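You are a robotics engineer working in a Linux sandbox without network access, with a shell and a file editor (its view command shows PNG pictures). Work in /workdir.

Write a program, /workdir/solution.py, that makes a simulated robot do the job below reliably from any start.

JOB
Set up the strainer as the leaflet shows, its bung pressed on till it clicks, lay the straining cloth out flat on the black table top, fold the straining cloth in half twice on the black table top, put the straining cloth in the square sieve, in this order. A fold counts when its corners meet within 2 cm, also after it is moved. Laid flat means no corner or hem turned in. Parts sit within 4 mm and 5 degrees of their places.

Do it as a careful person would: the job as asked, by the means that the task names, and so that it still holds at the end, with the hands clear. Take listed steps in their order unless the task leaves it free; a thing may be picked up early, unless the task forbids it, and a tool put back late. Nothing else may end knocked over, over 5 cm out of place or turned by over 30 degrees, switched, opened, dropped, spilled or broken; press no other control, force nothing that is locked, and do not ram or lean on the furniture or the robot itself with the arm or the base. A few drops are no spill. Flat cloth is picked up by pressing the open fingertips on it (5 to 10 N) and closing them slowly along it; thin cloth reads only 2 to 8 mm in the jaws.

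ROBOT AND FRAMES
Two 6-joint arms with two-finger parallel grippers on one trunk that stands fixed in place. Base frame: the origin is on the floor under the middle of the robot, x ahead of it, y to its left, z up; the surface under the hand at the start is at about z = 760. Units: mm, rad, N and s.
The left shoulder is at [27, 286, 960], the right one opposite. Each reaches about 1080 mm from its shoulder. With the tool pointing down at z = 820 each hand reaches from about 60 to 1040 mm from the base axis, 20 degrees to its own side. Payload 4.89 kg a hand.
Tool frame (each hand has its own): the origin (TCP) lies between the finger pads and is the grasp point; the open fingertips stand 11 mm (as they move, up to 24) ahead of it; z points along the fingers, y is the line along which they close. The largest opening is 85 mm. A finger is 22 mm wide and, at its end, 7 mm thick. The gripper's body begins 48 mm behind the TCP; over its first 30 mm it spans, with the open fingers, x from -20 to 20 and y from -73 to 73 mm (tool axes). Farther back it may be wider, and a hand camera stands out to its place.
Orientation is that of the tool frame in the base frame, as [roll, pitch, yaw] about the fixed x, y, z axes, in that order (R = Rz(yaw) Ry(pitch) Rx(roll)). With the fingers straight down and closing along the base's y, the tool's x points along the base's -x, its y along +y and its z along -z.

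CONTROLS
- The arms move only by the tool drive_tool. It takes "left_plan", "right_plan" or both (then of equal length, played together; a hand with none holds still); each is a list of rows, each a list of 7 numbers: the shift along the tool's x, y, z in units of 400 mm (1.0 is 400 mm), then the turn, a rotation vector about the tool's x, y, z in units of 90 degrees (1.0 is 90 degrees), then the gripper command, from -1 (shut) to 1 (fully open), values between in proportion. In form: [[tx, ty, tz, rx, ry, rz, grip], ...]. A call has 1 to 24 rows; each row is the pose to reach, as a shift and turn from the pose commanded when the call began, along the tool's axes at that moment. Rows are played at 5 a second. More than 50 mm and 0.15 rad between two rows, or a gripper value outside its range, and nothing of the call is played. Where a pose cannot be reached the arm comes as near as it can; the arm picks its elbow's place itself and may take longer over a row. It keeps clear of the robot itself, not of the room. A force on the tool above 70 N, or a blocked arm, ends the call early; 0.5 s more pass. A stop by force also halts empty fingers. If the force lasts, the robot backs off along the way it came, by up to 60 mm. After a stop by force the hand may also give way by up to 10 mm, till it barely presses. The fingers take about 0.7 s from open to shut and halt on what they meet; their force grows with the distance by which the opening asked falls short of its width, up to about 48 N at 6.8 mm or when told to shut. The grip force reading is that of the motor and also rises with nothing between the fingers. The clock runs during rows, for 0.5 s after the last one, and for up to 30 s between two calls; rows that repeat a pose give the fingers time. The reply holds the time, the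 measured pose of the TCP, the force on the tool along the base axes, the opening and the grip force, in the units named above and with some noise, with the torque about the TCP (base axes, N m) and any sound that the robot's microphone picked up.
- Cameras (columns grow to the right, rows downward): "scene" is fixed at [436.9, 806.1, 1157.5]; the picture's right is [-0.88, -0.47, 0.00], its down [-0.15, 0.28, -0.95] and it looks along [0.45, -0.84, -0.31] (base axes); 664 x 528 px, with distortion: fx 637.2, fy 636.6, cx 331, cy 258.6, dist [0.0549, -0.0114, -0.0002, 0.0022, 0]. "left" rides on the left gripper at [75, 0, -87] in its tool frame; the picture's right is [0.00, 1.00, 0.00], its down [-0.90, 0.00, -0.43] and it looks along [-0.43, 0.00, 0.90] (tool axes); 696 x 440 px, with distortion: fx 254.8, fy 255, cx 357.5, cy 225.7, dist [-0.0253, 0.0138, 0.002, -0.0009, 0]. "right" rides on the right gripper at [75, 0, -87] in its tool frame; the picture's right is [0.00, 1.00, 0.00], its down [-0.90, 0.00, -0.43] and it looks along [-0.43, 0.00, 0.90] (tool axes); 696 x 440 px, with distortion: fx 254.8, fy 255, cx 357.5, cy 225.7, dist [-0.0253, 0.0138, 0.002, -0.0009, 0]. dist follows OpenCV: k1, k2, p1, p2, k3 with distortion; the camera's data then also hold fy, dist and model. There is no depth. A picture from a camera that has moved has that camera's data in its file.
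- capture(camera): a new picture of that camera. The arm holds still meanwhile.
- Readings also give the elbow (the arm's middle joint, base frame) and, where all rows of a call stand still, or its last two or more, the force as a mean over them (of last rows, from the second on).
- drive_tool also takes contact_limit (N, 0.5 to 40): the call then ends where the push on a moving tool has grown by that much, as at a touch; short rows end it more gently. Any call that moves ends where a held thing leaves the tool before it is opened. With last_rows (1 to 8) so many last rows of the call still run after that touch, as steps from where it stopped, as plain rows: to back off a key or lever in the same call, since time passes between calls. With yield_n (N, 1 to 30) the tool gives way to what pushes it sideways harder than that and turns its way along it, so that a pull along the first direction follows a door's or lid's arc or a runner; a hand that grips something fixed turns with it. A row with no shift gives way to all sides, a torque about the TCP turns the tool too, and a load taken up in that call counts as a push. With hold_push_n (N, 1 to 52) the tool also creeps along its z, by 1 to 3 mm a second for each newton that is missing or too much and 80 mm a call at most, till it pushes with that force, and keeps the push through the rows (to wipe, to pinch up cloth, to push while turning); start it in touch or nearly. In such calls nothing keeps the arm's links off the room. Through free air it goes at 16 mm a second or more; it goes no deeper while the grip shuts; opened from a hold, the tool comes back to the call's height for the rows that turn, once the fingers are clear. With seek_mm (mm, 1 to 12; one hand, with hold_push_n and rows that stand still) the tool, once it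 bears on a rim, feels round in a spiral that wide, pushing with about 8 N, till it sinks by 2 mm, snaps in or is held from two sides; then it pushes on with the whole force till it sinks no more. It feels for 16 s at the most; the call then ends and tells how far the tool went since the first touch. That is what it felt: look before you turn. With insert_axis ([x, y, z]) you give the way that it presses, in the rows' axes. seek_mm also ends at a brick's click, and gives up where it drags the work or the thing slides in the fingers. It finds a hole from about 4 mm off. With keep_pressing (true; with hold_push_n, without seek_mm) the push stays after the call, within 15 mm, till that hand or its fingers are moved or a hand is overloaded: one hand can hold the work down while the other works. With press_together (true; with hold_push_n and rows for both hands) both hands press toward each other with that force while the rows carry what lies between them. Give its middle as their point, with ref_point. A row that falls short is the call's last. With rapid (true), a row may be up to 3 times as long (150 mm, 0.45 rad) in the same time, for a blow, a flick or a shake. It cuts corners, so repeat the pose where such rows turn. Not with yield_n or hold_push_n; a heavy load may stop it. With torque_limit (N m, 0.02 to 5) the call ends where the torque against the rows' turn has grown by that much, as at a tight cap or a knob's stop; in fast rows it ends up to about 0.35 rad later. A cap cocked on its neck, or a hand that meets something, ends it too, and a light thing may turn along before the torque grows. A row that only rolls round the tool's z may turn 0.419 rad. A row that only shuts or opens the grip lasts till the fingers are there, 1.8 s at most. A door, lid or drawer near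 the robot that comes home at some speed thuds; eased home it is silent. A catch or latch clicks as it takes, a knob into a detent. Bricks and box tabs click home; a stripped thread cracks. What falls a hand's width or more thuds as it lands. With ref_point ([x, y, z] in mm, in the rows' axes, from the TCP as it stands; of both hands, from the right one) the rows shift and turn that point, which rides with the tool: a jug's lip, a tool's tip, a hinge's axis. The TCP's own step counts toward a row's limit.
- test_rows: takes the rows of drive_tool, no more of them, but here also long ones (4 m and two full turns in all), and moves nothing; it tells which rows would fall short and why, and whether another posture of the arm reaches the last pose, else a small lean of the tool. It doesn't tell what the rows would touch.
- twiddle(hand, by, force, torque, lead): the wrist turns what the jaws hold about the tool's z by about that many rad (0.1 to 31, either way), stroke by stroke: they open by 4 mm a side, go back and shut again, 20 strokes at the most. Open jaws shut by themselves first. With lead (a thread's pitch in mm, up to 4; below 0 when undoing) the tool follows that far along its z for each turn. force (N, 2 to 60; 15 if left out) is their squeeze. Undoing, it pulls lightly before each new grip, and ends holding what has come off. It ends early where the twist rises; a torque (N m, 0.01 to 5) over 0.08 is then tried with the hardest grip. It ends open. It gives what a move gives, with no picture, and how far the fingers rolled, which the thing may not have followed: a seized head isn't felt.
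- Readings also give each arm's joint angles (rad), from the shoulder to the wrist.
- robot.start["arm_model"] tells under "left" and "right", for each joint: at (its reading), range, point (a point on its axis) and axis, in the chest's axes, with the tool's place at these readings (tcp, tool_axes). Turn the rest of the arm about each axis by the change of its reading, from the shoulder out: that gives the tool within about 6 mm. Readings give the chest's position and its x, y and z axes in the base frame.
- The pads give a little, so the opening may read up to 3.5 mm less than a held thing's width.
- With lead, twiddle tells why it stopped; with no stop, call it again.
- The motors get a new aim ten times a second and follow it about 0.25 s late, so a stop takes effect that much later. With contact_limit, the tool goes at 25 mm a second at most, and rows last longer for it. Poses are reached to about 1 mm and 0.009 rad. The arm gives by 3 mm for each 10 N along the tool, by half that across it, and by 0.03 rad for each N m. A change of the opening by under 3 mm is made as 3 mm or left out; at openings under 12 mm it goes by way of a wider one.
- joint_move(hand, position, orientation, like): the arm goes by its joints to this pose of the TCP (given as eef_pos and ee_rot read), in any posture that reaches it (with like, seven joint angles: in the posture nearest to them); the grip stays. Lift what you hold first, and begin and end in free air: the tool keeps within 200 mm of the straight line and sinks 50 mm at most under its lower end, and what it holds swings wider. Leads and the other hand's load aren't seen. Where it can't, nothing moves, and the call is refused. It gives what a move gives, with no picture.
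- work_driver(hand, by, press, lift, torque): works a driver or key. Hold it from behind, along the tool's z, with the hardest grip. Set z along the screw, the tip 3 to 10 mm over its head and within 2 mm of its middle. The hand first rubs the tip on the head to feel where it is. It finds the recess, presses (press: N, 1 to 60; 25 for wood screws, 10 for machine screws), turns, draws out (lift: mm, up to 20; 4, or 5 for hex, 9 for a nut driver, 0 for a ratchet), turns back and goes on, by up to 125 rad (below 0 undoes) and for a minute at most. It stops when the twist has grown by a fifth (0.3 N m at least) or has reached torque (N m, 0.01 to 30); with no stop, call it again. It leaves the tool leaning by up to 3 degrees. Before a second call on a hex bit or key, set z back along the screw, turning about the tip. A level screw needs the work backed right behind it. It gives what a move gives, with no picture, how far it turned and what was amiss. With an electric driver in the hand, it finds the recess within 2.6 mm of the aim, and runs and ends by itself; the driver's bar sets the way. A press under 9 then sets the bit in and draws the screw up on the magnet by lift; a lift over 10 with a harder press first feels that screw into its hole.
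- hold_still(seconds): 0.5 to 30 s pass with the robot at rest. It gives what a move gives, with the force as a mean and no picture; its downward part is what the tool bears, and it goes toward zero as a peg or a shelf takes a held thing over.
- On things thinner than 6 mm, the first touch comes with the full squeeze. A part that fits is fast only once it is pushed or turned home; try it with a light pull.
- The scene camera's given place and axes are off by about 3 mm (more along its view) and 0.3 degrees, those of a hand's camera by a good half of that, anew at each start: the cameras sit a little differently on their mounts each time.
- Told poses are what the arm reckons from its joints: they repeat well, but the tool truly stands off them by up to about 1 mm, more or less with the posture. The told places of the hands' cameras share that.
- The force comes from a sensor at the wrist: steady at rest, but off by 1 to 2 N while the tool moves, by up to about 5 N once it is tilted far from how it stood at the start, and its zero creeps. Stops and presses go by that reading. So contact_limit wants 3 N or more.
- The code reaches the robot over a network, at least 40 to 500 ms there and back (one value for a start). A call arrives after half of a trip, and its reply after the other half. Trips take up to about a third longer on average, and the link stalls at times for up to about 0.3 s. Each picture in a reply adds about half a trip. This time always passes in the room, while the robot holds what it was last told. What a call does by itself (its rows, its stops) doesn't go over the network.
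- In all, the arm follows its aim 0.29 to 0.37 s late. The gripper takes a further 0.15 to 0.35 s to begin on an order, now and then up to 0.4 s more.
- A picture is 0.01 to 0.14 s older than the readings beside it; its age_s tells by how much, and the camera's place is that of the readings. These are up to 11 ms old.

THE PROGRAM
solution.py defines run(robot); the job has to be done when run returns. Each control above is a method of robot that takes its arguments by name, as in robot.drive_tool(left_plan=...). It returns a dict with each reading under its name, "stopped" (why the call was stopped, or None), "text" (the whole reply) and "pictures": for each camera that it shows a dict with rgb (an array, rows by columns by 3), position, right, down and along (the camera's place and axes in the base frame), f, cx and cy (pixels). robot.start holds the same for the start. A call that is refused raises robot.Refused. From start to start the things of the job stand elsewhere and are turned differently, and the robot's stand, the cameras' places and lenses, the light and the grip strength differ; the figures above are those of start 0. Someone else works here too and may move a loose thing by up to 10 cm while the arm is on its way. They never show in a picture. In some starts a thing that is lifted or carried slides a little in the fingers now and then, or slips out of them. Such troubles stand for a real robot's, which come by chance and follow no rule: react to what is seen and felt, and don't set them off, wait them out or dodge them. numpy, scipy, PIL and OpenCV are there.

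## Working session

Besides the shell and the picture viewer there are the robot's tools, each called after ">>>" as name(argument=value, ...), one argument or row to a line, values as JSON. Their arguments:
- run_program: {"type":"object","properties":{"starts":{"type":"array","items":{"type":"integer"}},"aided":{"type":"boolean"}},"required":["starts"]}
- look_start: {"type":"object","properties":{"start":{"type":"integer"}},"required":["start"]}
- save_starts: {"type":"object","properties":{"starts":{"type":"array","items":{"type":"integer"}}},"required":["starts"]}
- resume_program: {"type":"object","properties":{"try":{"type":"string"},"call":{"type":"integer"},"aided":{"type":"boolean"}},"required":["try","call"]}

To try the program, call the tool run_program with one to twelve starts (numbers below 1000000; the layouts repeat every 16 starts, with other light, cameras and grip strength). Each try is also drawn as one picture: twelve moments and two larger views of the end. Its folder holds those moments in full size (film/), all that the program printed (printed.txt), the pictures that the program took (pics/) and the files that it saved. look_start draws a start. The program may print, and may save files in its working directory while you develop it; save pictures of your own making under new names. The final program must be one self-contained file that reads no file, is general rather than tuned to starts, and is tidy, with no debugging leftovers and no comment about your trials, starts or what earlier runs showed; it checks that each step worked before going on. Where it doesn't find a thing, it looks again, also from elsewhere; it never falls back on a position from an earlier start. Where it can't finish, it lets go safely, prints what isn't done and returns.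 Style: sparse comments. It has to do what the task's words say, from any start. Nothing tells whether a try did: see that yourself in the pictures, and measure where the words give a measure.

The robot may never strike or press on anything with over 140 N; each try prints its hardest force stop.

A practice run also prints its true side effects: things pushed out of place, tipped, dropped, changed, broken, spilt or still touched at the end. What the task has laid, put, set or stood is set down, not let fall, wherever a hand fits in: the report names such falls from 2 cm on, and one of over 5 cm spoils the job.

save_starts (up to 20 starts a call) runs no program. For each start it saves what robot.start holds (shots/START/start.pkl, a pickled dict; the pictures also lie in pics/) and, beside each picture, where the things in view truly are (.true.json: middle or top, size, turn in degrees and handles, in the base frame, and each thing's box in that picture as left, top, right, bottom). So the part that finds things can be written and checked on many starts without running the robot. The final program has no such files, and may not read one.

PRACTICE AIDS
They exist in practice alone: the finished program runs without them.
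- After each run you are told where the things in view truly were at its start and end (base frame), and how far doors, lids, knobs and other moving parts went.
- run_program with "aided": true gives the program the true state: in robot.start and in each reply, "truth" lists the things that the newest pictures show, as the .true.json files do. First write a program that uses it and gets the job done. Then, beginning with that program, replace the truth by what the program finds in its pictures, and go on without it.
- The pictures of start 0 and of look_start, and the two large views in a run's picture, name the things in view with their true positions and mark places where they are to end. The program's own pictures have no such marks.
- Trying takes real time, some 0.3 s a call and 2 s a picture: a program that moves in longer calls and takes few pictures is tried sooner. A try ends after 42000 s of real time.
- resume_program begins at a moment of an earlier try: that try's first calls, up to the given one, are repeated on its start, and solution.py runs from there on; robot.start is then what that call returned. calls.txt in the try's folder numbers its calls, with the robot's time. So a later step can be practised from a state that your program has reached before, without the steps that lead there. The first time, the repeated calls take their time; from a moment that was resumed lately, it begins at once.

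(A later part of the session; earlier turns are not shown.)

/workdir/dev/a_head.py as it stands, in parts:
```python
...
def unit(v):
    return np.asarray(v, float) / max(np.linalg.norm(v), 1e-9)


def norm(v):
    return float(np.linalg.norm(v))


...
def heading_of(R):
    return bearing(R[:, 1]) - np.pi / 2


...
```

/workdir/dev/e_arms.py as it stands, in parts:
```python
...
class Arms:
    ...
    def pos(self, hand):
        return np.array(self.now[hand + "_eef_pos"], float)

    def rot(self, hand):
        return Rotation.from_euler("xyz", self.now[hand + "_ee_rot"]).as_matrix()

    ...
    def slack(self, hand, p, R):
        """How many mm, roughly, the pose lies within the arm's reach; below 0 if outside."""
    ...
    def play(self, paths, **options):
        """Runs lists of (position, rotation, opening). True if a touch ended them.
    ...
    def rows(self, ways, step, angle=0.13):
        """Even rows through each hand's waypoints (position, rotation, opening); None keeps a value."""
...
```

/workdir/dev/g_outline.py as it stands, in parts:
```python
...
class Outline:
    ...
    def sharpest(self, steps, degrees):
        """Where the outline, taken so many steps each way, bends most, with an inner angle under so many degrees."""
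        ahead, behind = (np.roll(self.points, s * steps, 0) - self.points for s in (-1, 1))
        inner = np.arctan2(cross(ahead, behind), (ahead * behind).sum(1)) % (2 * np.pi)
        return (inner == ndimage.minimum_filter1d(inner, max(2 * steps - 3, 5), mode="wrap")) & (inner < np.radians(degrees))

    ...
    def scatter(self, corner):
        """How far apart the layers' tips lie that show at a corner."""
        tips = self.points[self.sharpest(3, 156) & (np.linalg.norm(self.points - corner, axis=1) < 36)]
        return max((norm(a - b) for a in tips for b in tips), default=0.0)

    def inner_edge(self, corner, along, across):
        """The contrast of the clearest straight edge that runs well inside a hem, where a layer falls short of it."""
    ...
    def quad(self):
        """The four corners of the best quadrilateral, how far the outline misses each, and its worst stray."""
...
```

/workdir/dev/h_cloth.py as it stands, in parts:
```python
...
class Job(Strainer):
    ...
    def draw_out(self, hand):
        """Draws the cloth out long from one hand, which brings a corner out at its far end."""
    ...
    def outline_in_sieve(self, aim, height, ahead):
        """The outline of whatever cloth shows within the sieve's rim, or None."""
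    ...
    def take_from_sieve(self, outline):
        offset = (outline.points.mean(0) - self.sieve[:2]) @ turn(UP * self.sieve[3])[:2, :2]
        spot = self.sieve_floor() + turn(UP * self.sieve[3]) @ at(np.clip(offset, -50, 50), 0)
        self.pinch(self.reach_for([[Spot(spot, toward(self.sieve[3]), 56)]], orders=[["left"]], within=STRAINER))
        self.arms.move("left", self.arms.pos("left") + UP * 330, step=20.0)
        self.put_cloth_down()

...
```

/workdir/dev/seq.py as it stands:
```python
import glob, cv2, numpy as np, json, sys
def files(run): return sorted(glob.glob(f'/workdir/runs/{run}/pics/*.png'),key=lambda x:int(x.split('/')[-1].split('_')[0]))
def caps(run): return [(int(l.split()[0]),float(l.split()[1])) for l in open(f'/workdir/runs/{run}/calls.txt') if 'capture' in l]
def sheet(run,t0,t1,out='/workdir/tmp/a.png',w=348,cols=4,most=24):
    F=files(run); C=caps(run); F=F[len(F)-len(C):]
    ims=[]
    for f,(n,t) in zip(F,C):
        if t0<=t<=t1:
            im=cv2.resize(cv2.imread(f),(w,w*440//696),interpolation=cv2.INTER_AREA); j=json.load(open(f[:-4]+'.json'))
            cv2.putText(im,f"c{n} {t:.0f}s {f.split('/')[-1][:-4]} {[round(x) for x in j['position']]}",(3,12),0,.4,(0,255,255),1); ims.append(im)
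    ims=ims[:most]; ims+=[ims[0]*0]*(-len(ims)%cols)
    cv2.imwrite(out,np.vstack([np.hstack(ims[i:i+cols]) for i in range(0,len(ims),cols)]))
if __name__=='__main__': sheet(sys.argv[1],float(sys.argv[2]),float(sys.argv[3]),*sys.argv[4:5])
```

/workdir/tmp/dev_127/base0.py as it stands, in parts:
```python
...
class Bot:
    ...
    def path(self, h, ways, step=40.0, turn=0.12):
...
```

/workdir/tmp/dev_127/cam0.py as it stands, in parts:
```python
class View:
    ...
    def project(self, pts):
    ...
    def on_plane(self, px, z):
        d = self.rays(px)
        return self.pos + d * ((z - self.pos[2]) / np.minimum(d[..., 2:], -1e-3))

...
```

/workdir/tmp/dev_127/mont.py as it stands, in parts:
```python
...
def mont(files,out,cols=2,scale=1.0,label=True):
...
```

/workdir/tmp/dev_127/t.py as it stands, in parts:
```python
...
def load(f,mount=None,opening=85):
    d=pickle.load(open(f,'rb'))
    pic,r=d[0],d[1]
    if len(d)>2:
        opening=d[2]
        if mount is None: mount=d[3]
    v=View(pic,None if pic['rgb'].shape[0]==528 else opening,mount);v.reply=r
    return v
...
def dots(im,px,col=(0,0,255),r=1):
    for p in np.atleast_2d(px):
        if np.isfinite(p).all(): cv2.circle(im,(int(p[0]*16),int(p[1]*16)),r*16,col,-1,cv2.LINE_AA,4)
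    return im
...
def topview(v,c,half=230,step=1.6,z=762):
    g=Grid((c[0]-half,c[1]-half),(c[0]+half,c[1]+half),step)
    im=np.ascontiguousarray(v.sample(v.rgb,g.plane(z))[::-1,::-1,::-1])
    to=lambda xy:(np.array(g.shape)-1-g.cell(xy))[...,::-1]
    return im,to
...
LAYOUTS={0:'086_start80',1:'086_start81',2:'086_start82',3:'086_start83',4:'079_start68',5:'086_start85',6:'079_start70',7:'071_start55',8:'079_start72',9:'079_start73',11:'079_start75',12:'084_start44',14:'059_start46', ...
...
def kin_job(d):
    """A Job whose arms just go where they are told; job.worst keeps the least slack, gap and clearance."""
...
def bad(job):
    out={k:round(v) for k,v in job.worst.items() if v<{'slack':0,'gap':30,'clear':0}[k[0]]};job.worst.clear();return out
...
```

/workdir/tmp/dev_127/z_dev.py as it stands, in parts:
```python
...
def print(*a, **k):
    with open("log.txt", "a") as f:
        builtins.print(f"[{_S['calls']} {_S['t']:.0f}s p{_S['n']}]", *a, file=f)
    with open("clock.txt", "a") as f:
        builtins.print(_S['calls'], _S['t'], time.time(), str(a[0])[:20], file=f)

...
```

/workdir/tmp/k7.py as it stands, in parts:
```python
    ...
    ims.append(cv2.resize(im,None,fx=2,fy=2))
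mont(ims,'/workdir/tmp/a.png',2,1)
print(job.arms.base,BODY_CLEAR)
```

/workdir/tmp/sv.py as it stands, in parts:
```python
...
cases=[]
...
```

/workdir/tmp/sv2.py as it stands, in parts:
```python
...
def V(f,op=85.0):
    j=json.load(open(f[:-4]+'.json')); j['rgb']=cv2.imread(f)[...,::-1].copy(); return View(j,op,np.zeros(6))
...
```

```bash
cd /workdir && cat > tmp/T3.py <<'E'
T3={1037:([720,370,163],[719,371],[[665,462,818],[667,462,817],[668,465,814],[674,463,821]]),1038:([759,275,-25],[760,275],[[666,248,814],[667,240,821],[672,239,815],[667,240,814]]),1039:([680,359,-5],[678,359],[[609,428,819],[607,425,818],[606,426,817],[610,421,814]]),1040:([822,323,91],[821,320],[[758,250,816],[763,252,815],[761,251,814],[766,253,813]]),1041:([668,469,-51],[667,469],[[568,483,819],[568,478,818],[571,478,817],[570,479,813]]),1042:([644,216,-149],[644,215],[[558,253,817],[563,252,815],[564,255,814],[575,250,817]]),1043:([805,312,171],[806,313],[[721,255,815],[722,259,814],[709,261,820],[712,259,814]]),1044:([680,451,174],[678,451],[[622,530,814],[622,529,818],[622,528,815],[618,526,814]]),1045:([739,357,-43],[739,356],[[636,357,815],[637,359,816],[641,367,814],[637,356,814]]),1046:([731,387,-4],[730,387],[[671,469,814],[670,467,817],[670,467,816],[668,466,816]]),1047:([605,342,9],[602,341],[[523,392,820],[525,397,813],[533,407,815],[541,408,816]]),1048:([562,417,94],[561,418],[[488,481,817],[489,473,814],[492,482,814],[497,485,817]])}
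E
python3 - <<'E'
exec(open('tmp/T3.py').read())
import numpy as np
from scipy.spatial.distance import pdist
for s,(sv,p,K) in T3.items(): print(s,'gap %.1f'%pdist(K).max(),'sieve off %.1f'%np.hypot(sv[0]-p[0],sv[1]-p[1]))
E
```

```text
1037 gap 9.5 sieve off 1.4
1038 gap 10.9 sieve off 1.0
1039 gap 8.7 sieve off 2.0
1040 gap 9.1 sieve off 3.2
1041 gap 7.5 sieve off 1.0
1042 gap 17.3 sieve off 1.0
1043 gap 14.5 sieve off 1.4
1044 gap 6.4 sieve off 2.0
1045 gap 11.7 sieve off 1.0
1046 gap 4.7 sieve off 1.0
1047 gap 24.4 sieve off 3.2
1048 gap 14.7 sieve off 1.4
```

View /workdir/runs/132_start1047/film.png

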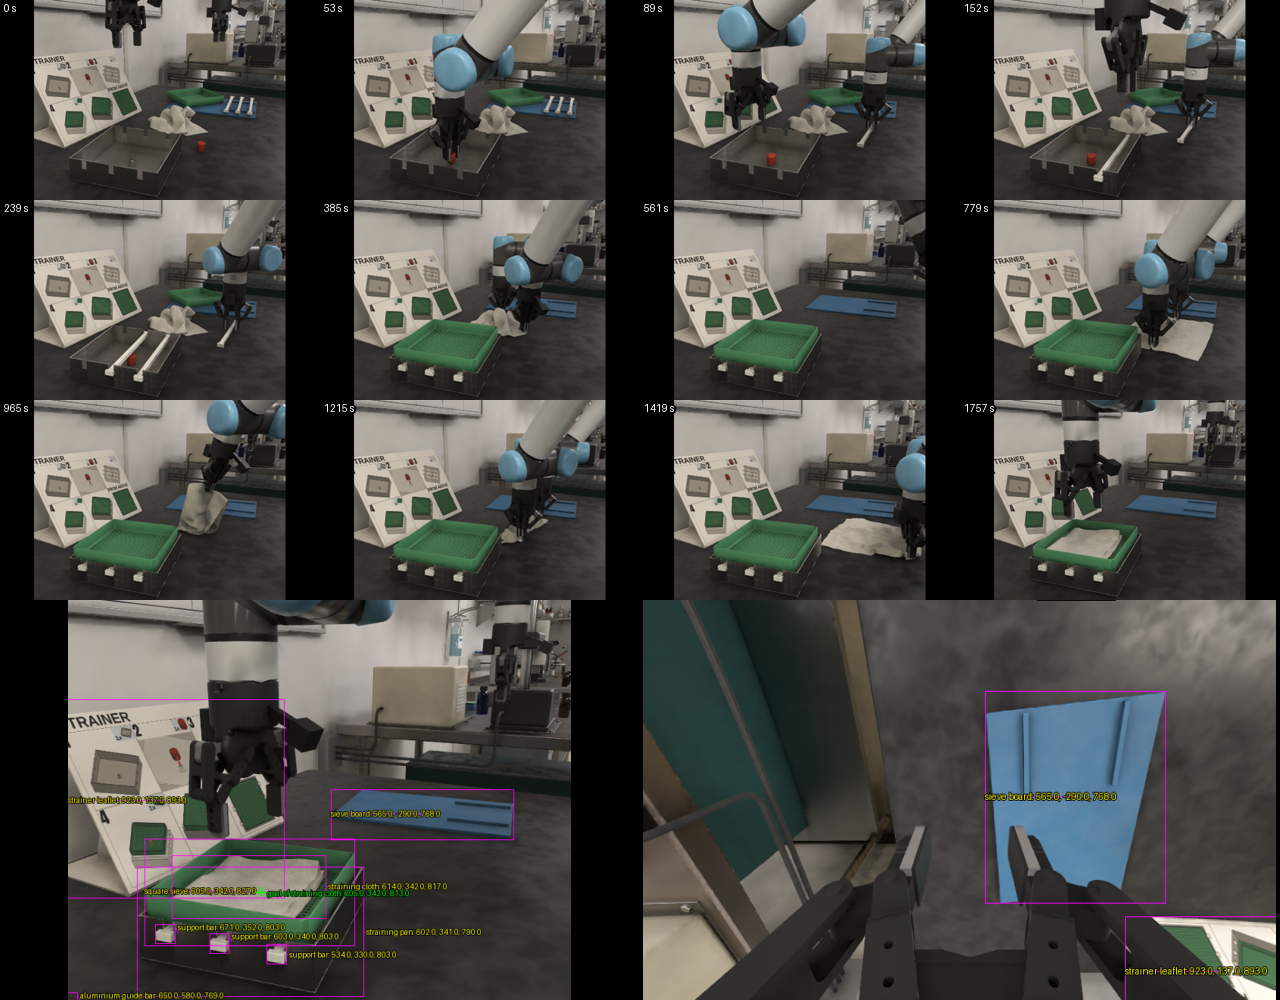

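```bash
cd /workdir && cat tmp/sv.py | cut -c1-260 | head -30; cat > tmp/sv3.py <<'E'
exec(open('/workdir/tmp/sv2.py').read());exec(open('/workdir/tmp/T3.py').read())
from scipy.spatial.distance import pdist
for s,(sv,_,K) in T3.items():
    for tag,f in zip('sc',files(f'132_start{s}')[-2:]):
        cases.append((f'{s}{tag}',V(f),np.r_[sv[:2],845,np.radians(sv[2]),0,0],np.array(K,float)))
job=kin_job(LAYOUTS[0])
def outline_of(v,sv):
    job.sieve=sv;job.arms.inspect=lambda *a:v
    return job.outline_in_sieve(sv,290,75)
E
cat > tmp/k11.py <<'E'
exec(open('/workdir/tmp/sv3.py').read())
ims=[];rows=[]
for name,v,sv,K in cases:
    o=outline_of(v,sv);c,b,st=o.quad();i=int(np.argmin(np.linalg.norm(c-np.median(K,0)[:2],axis=1)));tip=c[i]
    hems=unit(c[i-1]-tip),unit(c[(i+1)%4]-tip);g=pdist(K).max()
    box=np.array(cv2.minAreaRect(o.points.astype(np.float32))[1])-156
    rows.append((g,f"{name:6} gap {g:4.0f} scat {o.scatter(tip):4.1f} edge {o.inner_edge(tip,*hems):4.1f} {o.inner_edge(tip,*hems[::-1]):4.1f} blunt {b[i]:4.1f} stray {st:4.1f} box {box.round(1)}"))
    if name[:4] in('1047','1042','1048','1043'):
        im,to=topview(v,tip,45,0.25,o.z);dots(im,to(o.points),(0,255,255),1);dots(im,to(o.points[o.sharpest(3,156)]),(255,0,0),4);dots(im,to(v.on_plane(v.project(K),o.z)),(0,0,255),3)
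        cv2.putText(im,name,(3,14),0,.5,(0,0,255),1);ims.append(im)
for g,r in sorted(rows): print(r)
mont(ims,'/workdir/tmp/a.png',4,1)
E
dev/py < tmp/k11.py
```

```text
from t import *
import sys, json; sys.path.insert(0,'.')
from seq import files
T={1008:([819,322,91],[[746,248,818],[751,247,815],[757,249,815],[756,249,814]]),1009:([667,468,-51],[[566,483,814],[578,496,819],[568,478,818],[567,477,817]]),1011:([807,311,170],[[734,249,815],[724,272,815],[731,249,821],[731,247,816]]),1013:([740,355,-43],[
cases=[]
for s,(sv,K) in T.items():
    f=files(f'129_start{s}')[-1]; j=json.load(open(f[:-4]+'.json')); j['rgb']=cv2.imread(f)[...,::-1].copy()
    cases.append((str(s),View(j,85.0,np.zeros(6)),np.r_[sv[:2],845,np.radians(sv[2]),0,0],np.array(K,float)))
for d in sorted(glob.glob('/workdir/runs/12[67]_start*')):
    r=Run(d)
    for k,m in enumerate(r.meta):
        if m.get('tag') in('sieve','close'):
            v=r[k+1];t=cloth_truth(v)
            sv=[x for x in v.truth if x['name']=='square sieve']
            if t is None or not sv or t['centre'][2]<800: continue
            sv=sv[0]; c=sv.get('centre',sv.get('middle',sv.get('top')))
            yaw=[x for kk,x in sv.items() if 'turn' in kk or 'yaw' in kk][0]
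            cases.append((d.split('start')[-1]+m['tag'][0],v,np.r_[c[:2],845,np.radians(yaw),0,0],np.array(t['own_corners'])))
def gap(K): return max(norm(p-q) for p in K for q in K)
1028c  gap    4 scat  0.0 edge  3.6  4.1 blunt  1.6 stray 66.3 box [5.2 6.2]
1028s  gap    4 scat  0.0 edge  3.3  3.5 blunt  2.0 stray  3.1 box [2.  2.6]
1035c  gap    4 scat  0.0 edge  5.2  5.2 blunt  3.2 stray 43.5 box [8.3 2. ]
1035s  gap    4 scat  0.0 edge  4.1  4.1 blunt  3.7 stray  3.5 box [5.2 5.1]
1046c  gap    5 scat  0.0 edge  3.5  3.7 blunt  2.0 stray 51.3 box [1.8 6.2]
1046s  gap    5 scat  0.0 edge  3.5  3.1 blunt  2.3 stray  3.5 box [3.1 3.7]
1044c  gap    6 scat  0.0 edge  4.7  5.5 blunt  3.8 stray 58.6 box [1.  2.4]
1044s  gap    6 scat  9.7 edge  4.0  5.2 blunt  4.7 stray  4.7 box [ 0.1 -0.5]
1016   gap    7 scat  0.0 edge  4.9  3.7 blunt  3.8 stray  4.1 box [5.  3.9]
1013   gap    7 scat  0.0 edge  2.2  3.6 blunt  4.9 stray  3.9 box [6.6 2.6]
1041c  gap    7 scat  0.0 edge  3.1  2.3 blunt  3.4 stray 26.6 box [4.3 6.3]
1041s  gap    7 scat  0.0 edge  1.8  1.3 blunt  3.5 stray  5.0 box [3.6 3. ]
1039c  gap    9 scat  0.0 edge  4.4  3.7 blunt  3.4 stray 35.1 box [2.9 9.3]
1039s  gap    9 scat  0.0 edge  3.9  3.3 blunt  5.2 stray  4.3 box [4.5 7.2]
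1034c  gap    9 scat  0.0 edge  4.3  5.7 blunt  1.4 stray 51.3 box [3.2 4.3]
1034s  gap    9 scat  0.0 edge  4.2  7.0 blunt  0.7 stray  3.7 box [3.2 3.3]
1040c  gap    9 scat  0.0 edge  5.1  4.5 blunt  2.5 stray 63.8 box [6.6 7.3]
1040s  gap    9 scat  0.0 edge  4.6  3.8 blunt  2.7 stray  2.2 box [5.3 4.7]
143s   gap    9 scat  0.0 edge  5.1  4.9 blunt  3.7 stray  4.4 box [4.2 2.9]
1037c  gap   10 scat  0.0 edge  4.8  4.4 blunt  3.3 stray 60.7 box [6.1 3.3]
1037s  gap   10 scat  0.0 edge  3.7  4.4 blunt  4.3 stray  5.4 box [2.6 4.4]
118c   gap   10 scat 11.1 edge  5.3  4.5 blunt  6.7 stray 43.9 box [6.6 2.9]
118s   gap   10 scat 13.7 edge  4.7  4.1 blunt  7.4 stray  7.7 box [6.  3.7]
1038c  gap   11 scat 12.2 edge  5.6  4.6 blunt  6.8 stray 37.5 box [5.9 2.8]
1038s  gap   11 scat  0.0 edge  4.5  3.6 blunt  6.4 stray  5.4 box [5.  4.8]
1020c  gap   11 scat  0.0 edge  4.6  4.6 blunt  5.0 stray 31.3 box [7.7 5.7]
1020s  gap   11 scat 11.8 edge  3.3  4.7 blunt  5.8 stray  4.7 box [4.4 7. ]
1008   gap   11 scat  0.0 edge  6.0  5.8 blunt  2.1 stray  6.5 box [7.7 4.7]
1026c  gap   12 scat 11.7 edge  5.5  5.2 blunt  7.2 stray 19.7 box [8.9 6.4]
1026s  gap   12 scat 11.7 edge  4.6  4.2 blunt  7.0 stray  5.6 box [6.6 4.3]
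1022c  gap   12 scat  0.0 edge  4.1  4.4 blunt  3.8 stray 37.9 box [9.4 8. ]
1022s  gap   12 scat  0.0 edge  2.7  2.7 blunt  4.7 stray  9.3 box [5.1 9.5]
1045c  gap   12 scat  0.0 edge  4.2  4.7 blunt  4.1 stray 19.5 box [7.2 7.7]
1045s  gap   12 scat  0.0 edge  4.0  5.6 blunt  3.9 stray  3.8 box [5.7 4.5]
48c    gap   12 scat  0.0 edge  3.4  4.3 blunt  2.5 stray 45.5 box [5.  3.9]
48s    gap   12 scat  0.0 edge  2.2  2.4 blunt  1.7 stray  5.2 box [2.5 3.6]
1021c  gap   12 scat 11.6 edge  4.7  5.3 blunt  7.3 stray 76.5 box [ 8.  10.3]
1021s  gap   12 scat 11.3 edge  3.4  4.4 blunt  7.1 stray  6.3 box [4.  7.7]
1025c  gap   12 scat  8.8 edge  3.9  4.3 blunt  4.0 stray 44.2 box [8.1 7.8]
1025s  gap   12 scat 11.1 edge  0.5  0.3 blunt  5.2 stray  4.3 box [6.7 3.7]
141s   gap   13 scat  0.0 edge  3.4  4.5 blunt  4.5 stray  4.2 box [1.8 5.1]
1027c  gap   13 scat  9.4 edge  3.6  1.0 blunt  6.0 stray 46.6 box [4.9 1.4]
1027s  gap   13 scat  7.6 edge  5.2  3.7 blunt  6.1 stray  4.2 box [4.9 4.6]
1015   gap   13 scat  0.0 edge  5.6  3.6 blunt  4.8 stray  4.5 box [3.5 6.6]
39c    gap   14 scat 14.6 edge  5.0  5.9 blunt  7.3 stray 49.6 box [9.5 7.9]
39s    gap   14 scat 13.0 edge  4.4  5.6 blunt  8.1 stray  6.7 box [9.  4.7]
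1043c  gap   14 scat  0.0 edge  3.8  5.4 blunt  2.7 stray 52.7 box [8.6 8.4]
1043s  gap   14 scat  0.0 edge  4.3  5.1 blunt  4.1 stray  6.1 box [ 3.4 10.3]
1048c  gap   15 scat 12.5 edge  3.9  5.3 blunt  3.2 stray 35.4 box [10.7  3.9]
1048s  gap   15 scat 13.6 edge  3.4  3.9 blunt  4.5 stray  3.9 box [8.4 6.4]
1033c  gap   15 scat  0.0 edge  4.0  5.3 blunt  3.2 stray 49.7 box [ 2.  12.9]
1033s  gap   15 scat  0.0 edge  3.3  5.0 blunt  4.3 stray  3.1 box [5.6 7.2]
1042c  gap   17 scat  0.0 edge  1.2  0.6 blunt  2.2 stray 20.1 box [8.2 7.3]
1042s  gap   17 scat  0.0 edge  0.9  0.5 blunt  2.4 stray  4.9 box [5.2 5.6]
135s   gap   18 scat 17.4 edge  3.2  3.8 blunt  9.1 stray 12.0 box [16.1  5.8]
1017   gap   19 scat 15.4 edge  6.5 11.1 blunt  7.9 stray  6.8 box [5.1 6.9]
1019   gap   19 scat  0.0 edge  5.4  3.7 blunt  3.1 stray  7.5 box [3.4 6.5]
132s   gap   19 scat 17.8 edge  5.1  4.4 blunt  8.3 stray  8.1 box [ 5.  13.3]
117c   gap   20 scat  0.0 edge  4.2  5.4 blunt  1.7 stray 49.1 box [10.6  7.6]
117s   gap   20 scat  0.0 edge  3.5  4.1 blunt  2.6 stray  5.8 box [6.5 2.8]
1014   gap   21 scat 21.2 edge  2.7  6.5 blunt  7.0 stray  5.0 box [4.6 6.4]
1009   gap   22 scat 27.2 edge  3.7 17.5 blunt  5.8 stray  4.2 box [6.4 0.9]
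1030c  gap   22 scat  0.0 edge  2.6  2.1 blunt  2.7 stray 46.5 box [2.8 5.3]
1030s  gap   22 scat  0.0 edge  1.2  1.2 blunt  3.5 stray  3.2 box [3.8 3.8]
1047c  gap   24 scat 13.0 edge  4.7  7.6 blunt  7.9 stray 45.2 box [10.8 11.3]
1047s  gap   24 scat 16.2 edge  5.4  5.4 blunt  8.8 stray  7.9 box [9.3 2.4]
1011   gap   26 scat 28.0 edge  4.0 40.7 blunt  5.9 stray  6.7 box [7.3 8.3]
128s   gap   26 scat  0.0 edge  3.4  3.8 blunt  5.9 stray 11.0 box [6.3 3.9]
48c    gap   35 scat 37.0 edge  5.4 45.7 blunt  8.7 stray 60.1 box [13.8 10.7]
48s    gap   35 scat 35.3 edge  4.0 19.5 blunt  9.1 stray  7.2 box [15.   3.6]
115c   gap   42 scat  0.0 edge  3.3 13.9 blunt  1.5 stray 51.5 box [18.3 22.8]
115s   gap   42 scat  0.0 edge  3.3  6.4 blunt  0.7 stray 31.8 box [14.1 24.3]
40c    gap   62 scat 32.8 edge  4.1 155.3 blunt  2.3 stray 27.2 box [0.2 5. ]
40s    gap   62 scat  0.0 edge  4.0 105.4 blunt  2.5 stray  6.3 box [-0.4  6.1]
116c   gap   65 scat  0.0 edge  5.4 18.0 blunt  4.7 stray 45.9 box [9.8 3.9]
116s   gap   65 scat  0.0 edge  3.4  7.1 blunt  2.9 stray 33.8 box [7.  3.2]
139s   gap   71 scat  9.7 edge 46.3 12.1 blunt  3.9 stray 34.9 box [-13.8  15.5]
129s   gap   83 scat 13.6 edge  2.3  7.7 blunt  2.0 stray 11.6 box [-7.6 10.2]
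```

View /workdir/tmp/a.png

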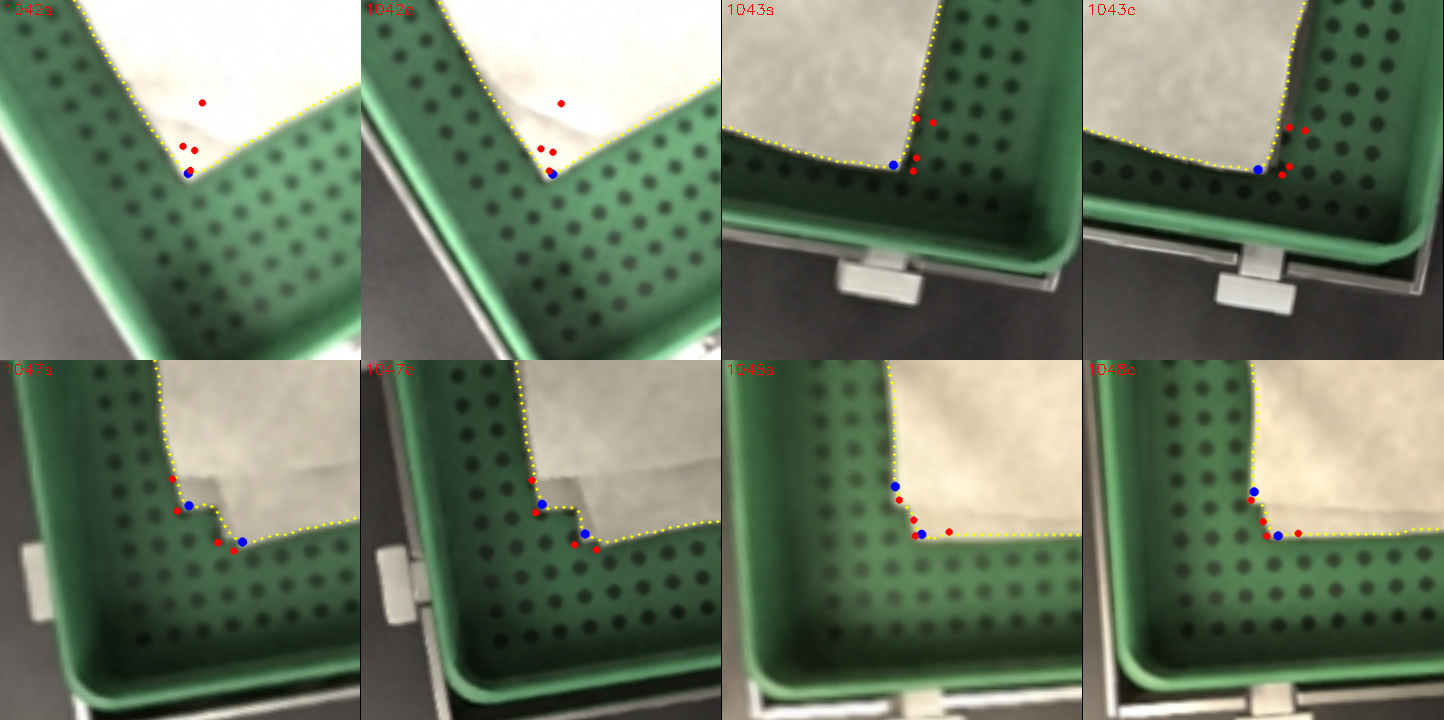

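```bash
cd /workdir && cat > tmp/k12.py <<'E'
from seq import *
import t
t.log=lambda *a:None
out=[]
for d in sorted(glob.glob('/workdir/runs/13[12]_*')):
    run=d.split('/')[-1];F=files(run);n=0
    for a,b in zip(F[7:],F[8:]):
        if a.endswith('left.png') and b.endswith('right.png') and int(b.split('/')[-1].split('_')[0])-int(a.split('/')[-1].split('_')[0])==1:
            pa,pb=(np.array(json.load(open(f[:-4]+'.json'))['position']) for f in(a,b))
            n+=norm(pa-pb)<330
    out.append((run[-4:],int(n)))
print(out)
for L in range(16):
    job=kin_job(LAYOUTS[L]);arms=job.arms
    o=type('O',(),dict(points=job.sieve[None,:2]+10))
    job.put_cloth_down=lambda:None
    job.take_from_sieve(o);a={k[0]:v for k,v in bad(job).items()};p=arms.pos('left').round()
    job.draw_out('left')
    print(L,job.sieve[:2].round(),p,a,bad(job))
E
dev/py < tmp/k12.py; python3 - <<'E'
import sys;sys.path.insert(0,'/workdir/dev')
from seq import *
sheet('132_start1040',740,1050,most=20)
E
grep -n "" dev/a_head.py | sed -n 1,50p
```

```text
[('1020', 9), ('1021', 5), ('1022', 8), ('1023', 38), ('1025', 11), ('1026', 17), ('1027', 4), ('1028', 4), ('1030', 11), ('1033', 8), ('1034', 29), ('1035', 6), ('1037', 5), ('1038', 6), ('1039', 28), ('1040', 19), ('1041', 15), ('1042', 10), ('1043', 9), ('1044', 5), ('1045', 20), ('1046', 7), ('1047', 28), ('1048', 7)]
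0 [823. 319.] [ 833.  329. 1163.] {'clear': -36} {('slack', 'draw_out'): -12}
1 [667. 469.] [ 677.  479. 1163.] {'clear': -36} {}
2 [642. 215.] [ 652.  225. 1164.] {'clear': -36} {('slack', 'draw_out'): -1}
3 [806. 313.] [ 816.  323. 1164.] {'clear': -36} {('slack', 'draw_out'): -5}
4 [676. 449.] [ 686.  459. 1164.] {'clear': -36} {}
5 [740. 354.] [ 750.  364. 1164.] {'clear': -36} {}
6 [733. 388.] [ 743.  398. 1164.] {'clear': -36} {}
7 [602. 344.] [ 612.  354. 1165.] {'clear': -36} {}
8 [562. 416.] [ 572.  426. 1164.] {'clear': -36} {}
9 [711. 382.] [ 721.  392. 1164.] {'clear': -36} {}
10 [517. 348.] [ 527.  358. 1163.] {'clear': -36} {}
11 [616. 434.] [ 626.  444. 1164.] {'clear': -36} {}
12 [726. 450.] [ 736.  460. 1164.] {'clear': -36} {}
13 [717. 371.] [ 727.  381. 1163.] {'clear': -36} {}
14 [762. 275.] [ 772.  285. 1164.] {'clear': -36} {('slack', 'draw_out'): -22}
15 [676. 357.] [ 686.  367. 1164.] {'clear': -36} {}
1:"""Sets up the strainer, then spreads the straining cloth, folds it twice and puts it in the sieve."""
2:import itertools
3:import re
4:from contextlib import suppress
5:from dataclasses import dataclass
6:
7:import cv2
8:import numpy as np
9:from scipy import fft, ndimage
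10:from scipy.optimize import least_squares
11:from scipy.spatial.transform import Rotation
12:
13:TABLE, TABLE_DEPTH = 760.0, 800.0
14:HANDS = ("left", "right")
15:OTHER = {"left": "right", "right": "left"}
16:UP = np.array([0.0, 0.0, 1.0])
17:ARM_GAP, BODY_CLEAR, LINK_RADIUS = 30.0, 272.0, 45.0
18:CAMERA_AT = np.array([75.0, 0.0, -87.0])
19:CAMERA_AXES = np.array([[0.0, 1.0, 0.0], [-0.9026, 0.0, -0.4305], [-0.4305, 0.0, 0.9026]])
20:
21:PAN_SIDE, PAN_HEIGHT = 221.0, 60.0
22:NOTCHES, NOTCH_FLOOR = (-70.0, 0.0, 70.0), 38.0
23:NIPPLE_TOP = 19.0
24:BAR_LENGTH, BAR_WIDTH, BAR_HEIGHT, HEAD_WIDTH = 241.0, 11.0, 10.5, 20.0
25:SIEVE_SIDE, SIEVE_HEIGHT, SIEVE_WALL, SIEVE_BITE = 208.0, 36.0, 4.0, 20.0
26:CLOTH_SIDE, CLOTH_HEAP, CLOTH_ROUNDS = 312.0, 75.0, 40
27:PLEAT, TWO_LAYERS, LAYER = 1.05, 1.4, 0.15
28:GRIP_IN, HEM_OUT, SKEW = 22.0, 143.0, 0.35
29:RAISED = np.array([20.0, 8.0, 57.0])
30:STRAINER = ("sieve", "pan", "walls", "heads")
31:BUNG_SIZE, BUNG_SEAT = 24.0, 18.5
32:BOARD_HEIGHT, RAIL_HEIGHT = 8.0, 16.0
33:BAR_ON_RAILS = TABLE + RAIL_HEIGHT + BAR_HEIGHT / 2
34:
35:
36:class GiveUp(Exception):
37:    """The job can't go on."""
38:
39:
40:class Mishap(Exception):
41:    """A step went wrong; it may be tried again after a new look."""
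42:
43:
44:class PanMoved(Mishap):
45:    pass
46:
47:
48:class Slipped(Mishap):
49:    pass
50:
```

View /workdir/tmp/a.png

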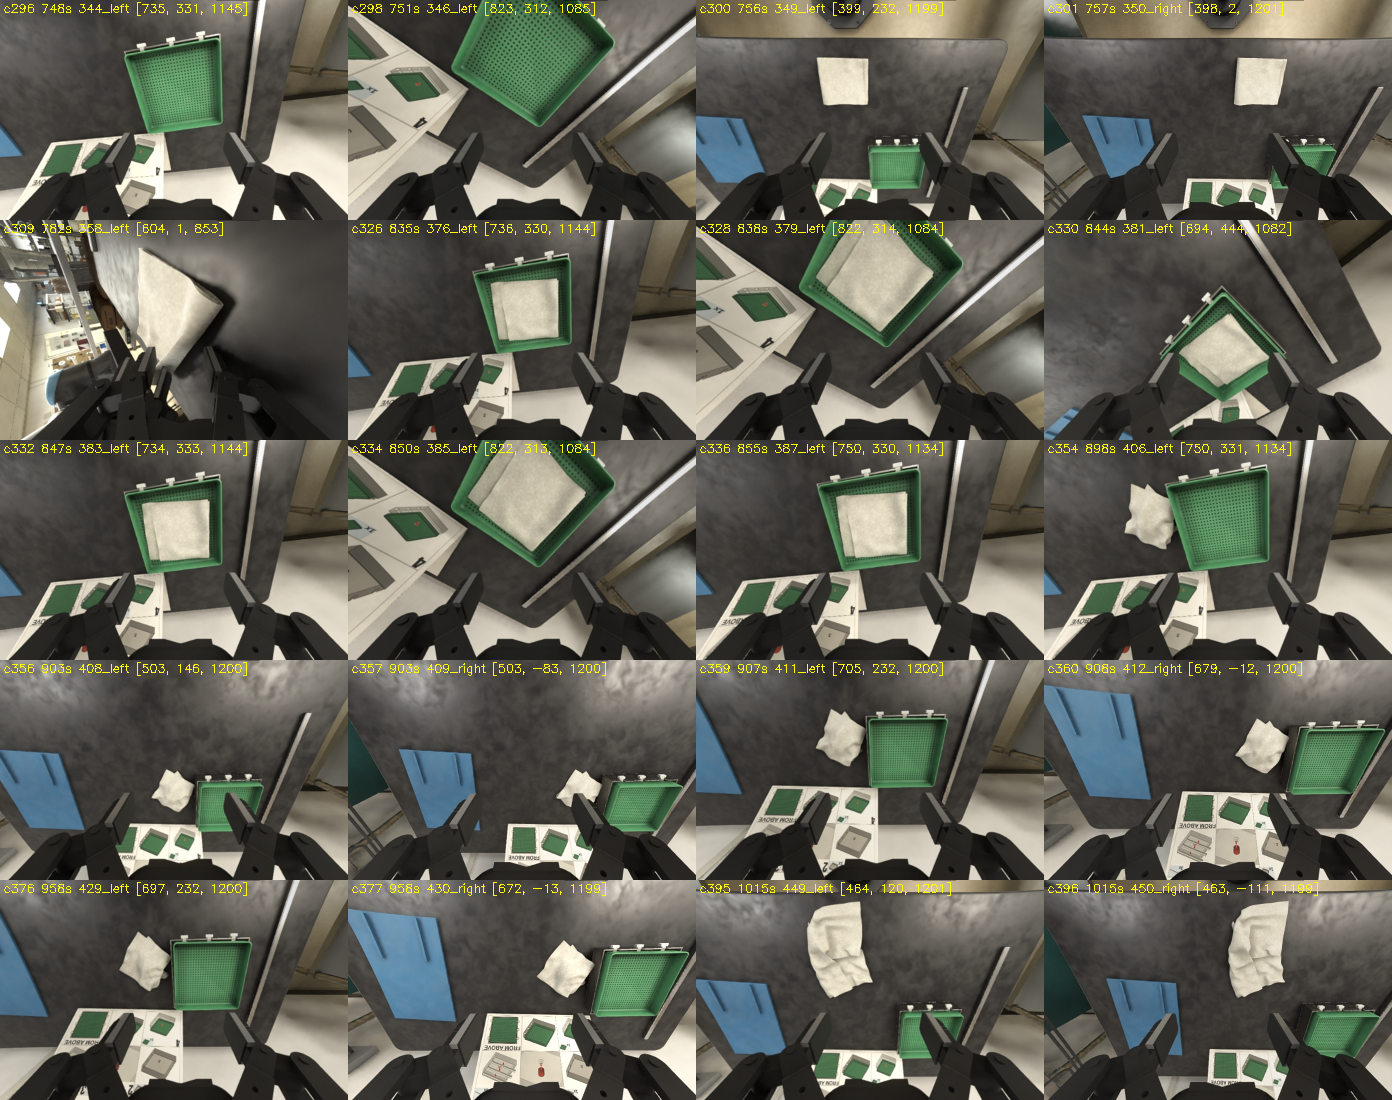

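```bash
cd /workdir && cat > tmp/k13.py <<'E'
import t
t.log=lambda *a:None
for L in (0,2,3,14):
    job=kin_job(LAYOUTS[L]);arms=job.arms
    o=type('O',(),dict(points=job.sieve[None,:2]+10))
    job.put_cloth_down=lambda:None
    job.take_from_sieve(o);play=arms.play
    def spy(paths,**k):
        if 'left' in paths and not k: print('   ',paths['left'][-1][0].round(),round(heading_of(paths['left'][-1][1]),2),[round(arms.slack('left',p,R)) for p,R,_ in paths['left']])
        return play(paths,**k)
    arms.play=spy;print(L,round(heading_of(arms.rot('left')),2));job.draw_out('left')
E
dev/py < tmp/k13.py; sed -n 336,354p runs/132_start1040/calls.txt | tr '\n' ';'; sed -n 215,262p dev/e_arms.py
```

```text
0 0.02
    [ 804.  142. 1163.] 0.02 [2, 1, 1, -1, -3, -5, -8, -12]
    [ 745. -231. 1215.] -1.05 [-6, 0, 6, 12, 17, 22, 26, 29, 32, 34, 35, 35, 33, 31, 27, 22]
    [509. 178. 790.] -1.05 [39, 55, 71, 88, 104, 120, 136, 153, 169, 179, 188, 198, 207, 216, 225, 234, 243, 251, 260, 268, 276, 284, 292, 300, 295, 287, 280, 272, 265, 258, 251, 244, 237, 231, 220, 209, 199]
    [509. 178. 853.] -1.05 [200, 203, 207, 211, 215]
2 0.53
    [ 708.   91. 1164.] 0.53 [114, 101, 87, 73, 58, 43]
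    [ 821. -178. 1215.] -0.35 [36, 30, 25, 21, 18, 16, 14, 12, 10, 7, 3, -1]
    [377. -16. 790.] -0.35 [15, 31, 47, 63, 79, 95, 111, 126, 142, 152, 162, 172, 181, 190, 199, 208, 217, 226, 234, 243, 251, 259, 267, 274, 278, 275, 273, 270, 267, 265, 262, 260, 257, 255, 249, 239, 229]
    [377. -16. 853.] -0.35 [230, 233, 236, 239, 240]
3 -0.18
    [ 792.  138. 1164.] -0.18 [14, 13, 12, 10, 7, 4, 0, -5]
    [ 745. -231. 1215.] -1.05 [2, 7, 13, 18, 22, 26, 30, 32, 34, 35, 36, 35, 34, 31, 27, 22]
    [509. 178. 790.] -1.05 [39, 55, 71, 88, 104, 120, 136, 153, 169, 179, 188, 198, 207, 216, 225, 234, 243, 251, 260, 268, 276, 284, 292, 300, 295, 287, 280, 272, 265, 258, 251, 244, 237, 231, 220, 209, 199]
    [509. 178. 853.] -1.05 [200, 203, 207, 211, 215]
14 -0.43
    [ 763.   89. 1164.] -0.43 [42, 38, 34, 29, 23, 16, 9, 2]
    [ 745. -303. 1215.] -1.05 [5, 7, 9, 11, 12, 13, 13, 12, 11, 8, 6, 2, -3, -8, -14, -22]
    [509. 106. 790.] -1.05 [-5, 11, 28, 44, 61, 77, 94, 110, 127, 137, 147, 156, 166, 175, 184, 193, 202, 211, 220, 228, 236, 245, 253, 261, 268, 276, 284, 291, 298, 297, 290, 284, 277, 271, 259, 248, 237]
    [509. 106. 853.] -1.05 [239, 241, 244, 248, 252]
336 854.9 s capture;337 855.8 s test_rows;338 858.1 s drive_tool;339 859.6 s drive_tool;340 861.4 s drive_tool;341 871.5 s drive_tool;342 872.9 s drive_tool;343 877.4 s drive_tool;344 878.9 s drive_tool;345 883.2 s drive_tool;346 884.6 s hold_still;347 885.9 s drive_tool;348 889.0 s drive_tool;349 890.4 s hold_still;350 892.5 s drive_tool;351 893.8 s drive_tool;352 895.1 s drive_tool;353 897.9 s drive_tool;354 898.3 s capture;
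    def back_off(self):
        """Where the arms have come too close, they go back the way they came."""
        if self.gap({}) < ARM_GAP:
            for ways in self.trail[::-1]:
                self.move_all(ways, 15.0)
                if self.gap({}) > 3 * ARM_GAP:
                    break

    def part(self):
        """Steps the hands away from each other while the arms are close."""
        heights = self.table.heights(("cloth",), 12)
        steps = [40 * unit(step) for step in itertools.product((-1, 0, 1), (-1, 0, 1), (0, 1)) if any(step)]
        for _ in range(8):
            if self.gap({}) > 2 * ARM_GAP:
                return
            poses = [(hand, self.pos(hand) + step, self.rot(hand)) for hand in HANDS for step in steps]
            free = [(hand, p, R) for hand, p, R in poses
                    if self.slack(hand, p, R) > 0 and self.clearance(p, R, gripper_points(self.width(hand)), heights) > 0]
            with suppress(Mishap, ValueError):
                self.move(*max(free, key=lambda pose: self.gap({pose[0]: pose[1:]})), step=15.0)

    def give_way(self, hand, p):
        """Parks an idle hand that is near where the other one is going."""
        side = 1 if hand == "left" else -1
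        inner = min(side * self.pos(hand)[1], side * self.base[hand][1])
        if not self.holds(hand) and inner - max(side * p[1], side * self.pos(OTHER[hand])[1]) < 330:
            self.park(hand)

    def eye_pose(self, hand, target, heading, height, ahead, lean=0.0):
        """A pose with the camera so far over and behind the target, or as near to that as is safe."""
        heights, points = self.table.heights(margin=12), gripper_points(85)
        inward = unit(at(self.base[hand] - target, 0))
        for back in np.arange(0, 260, 15.0):
            R = down(heading, lean)
            p = target + UP * height - toward(heading) * ahead + inward * back - R @ CAMERA_AT
            if self.slack(hand, p, R) > 0 and self.clearance(p, R, points, heights) > 25:
                return p, R
        return None

    def inspect(self, hand, target, heading, height, ahead, opening=85.0):
        for change in (0, 0.5, -0.5, 1.0, -1.0, np.pi):
            pose = self.eye_pose(hand, np.asarray(target, float)[:3], heading + change, height, ahead)
            if pose is not None:
                self.travel(hand, *pose, opening)
                return self.look(hand)
        raise Mishap(f"the {hand} hand can't look there")
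```

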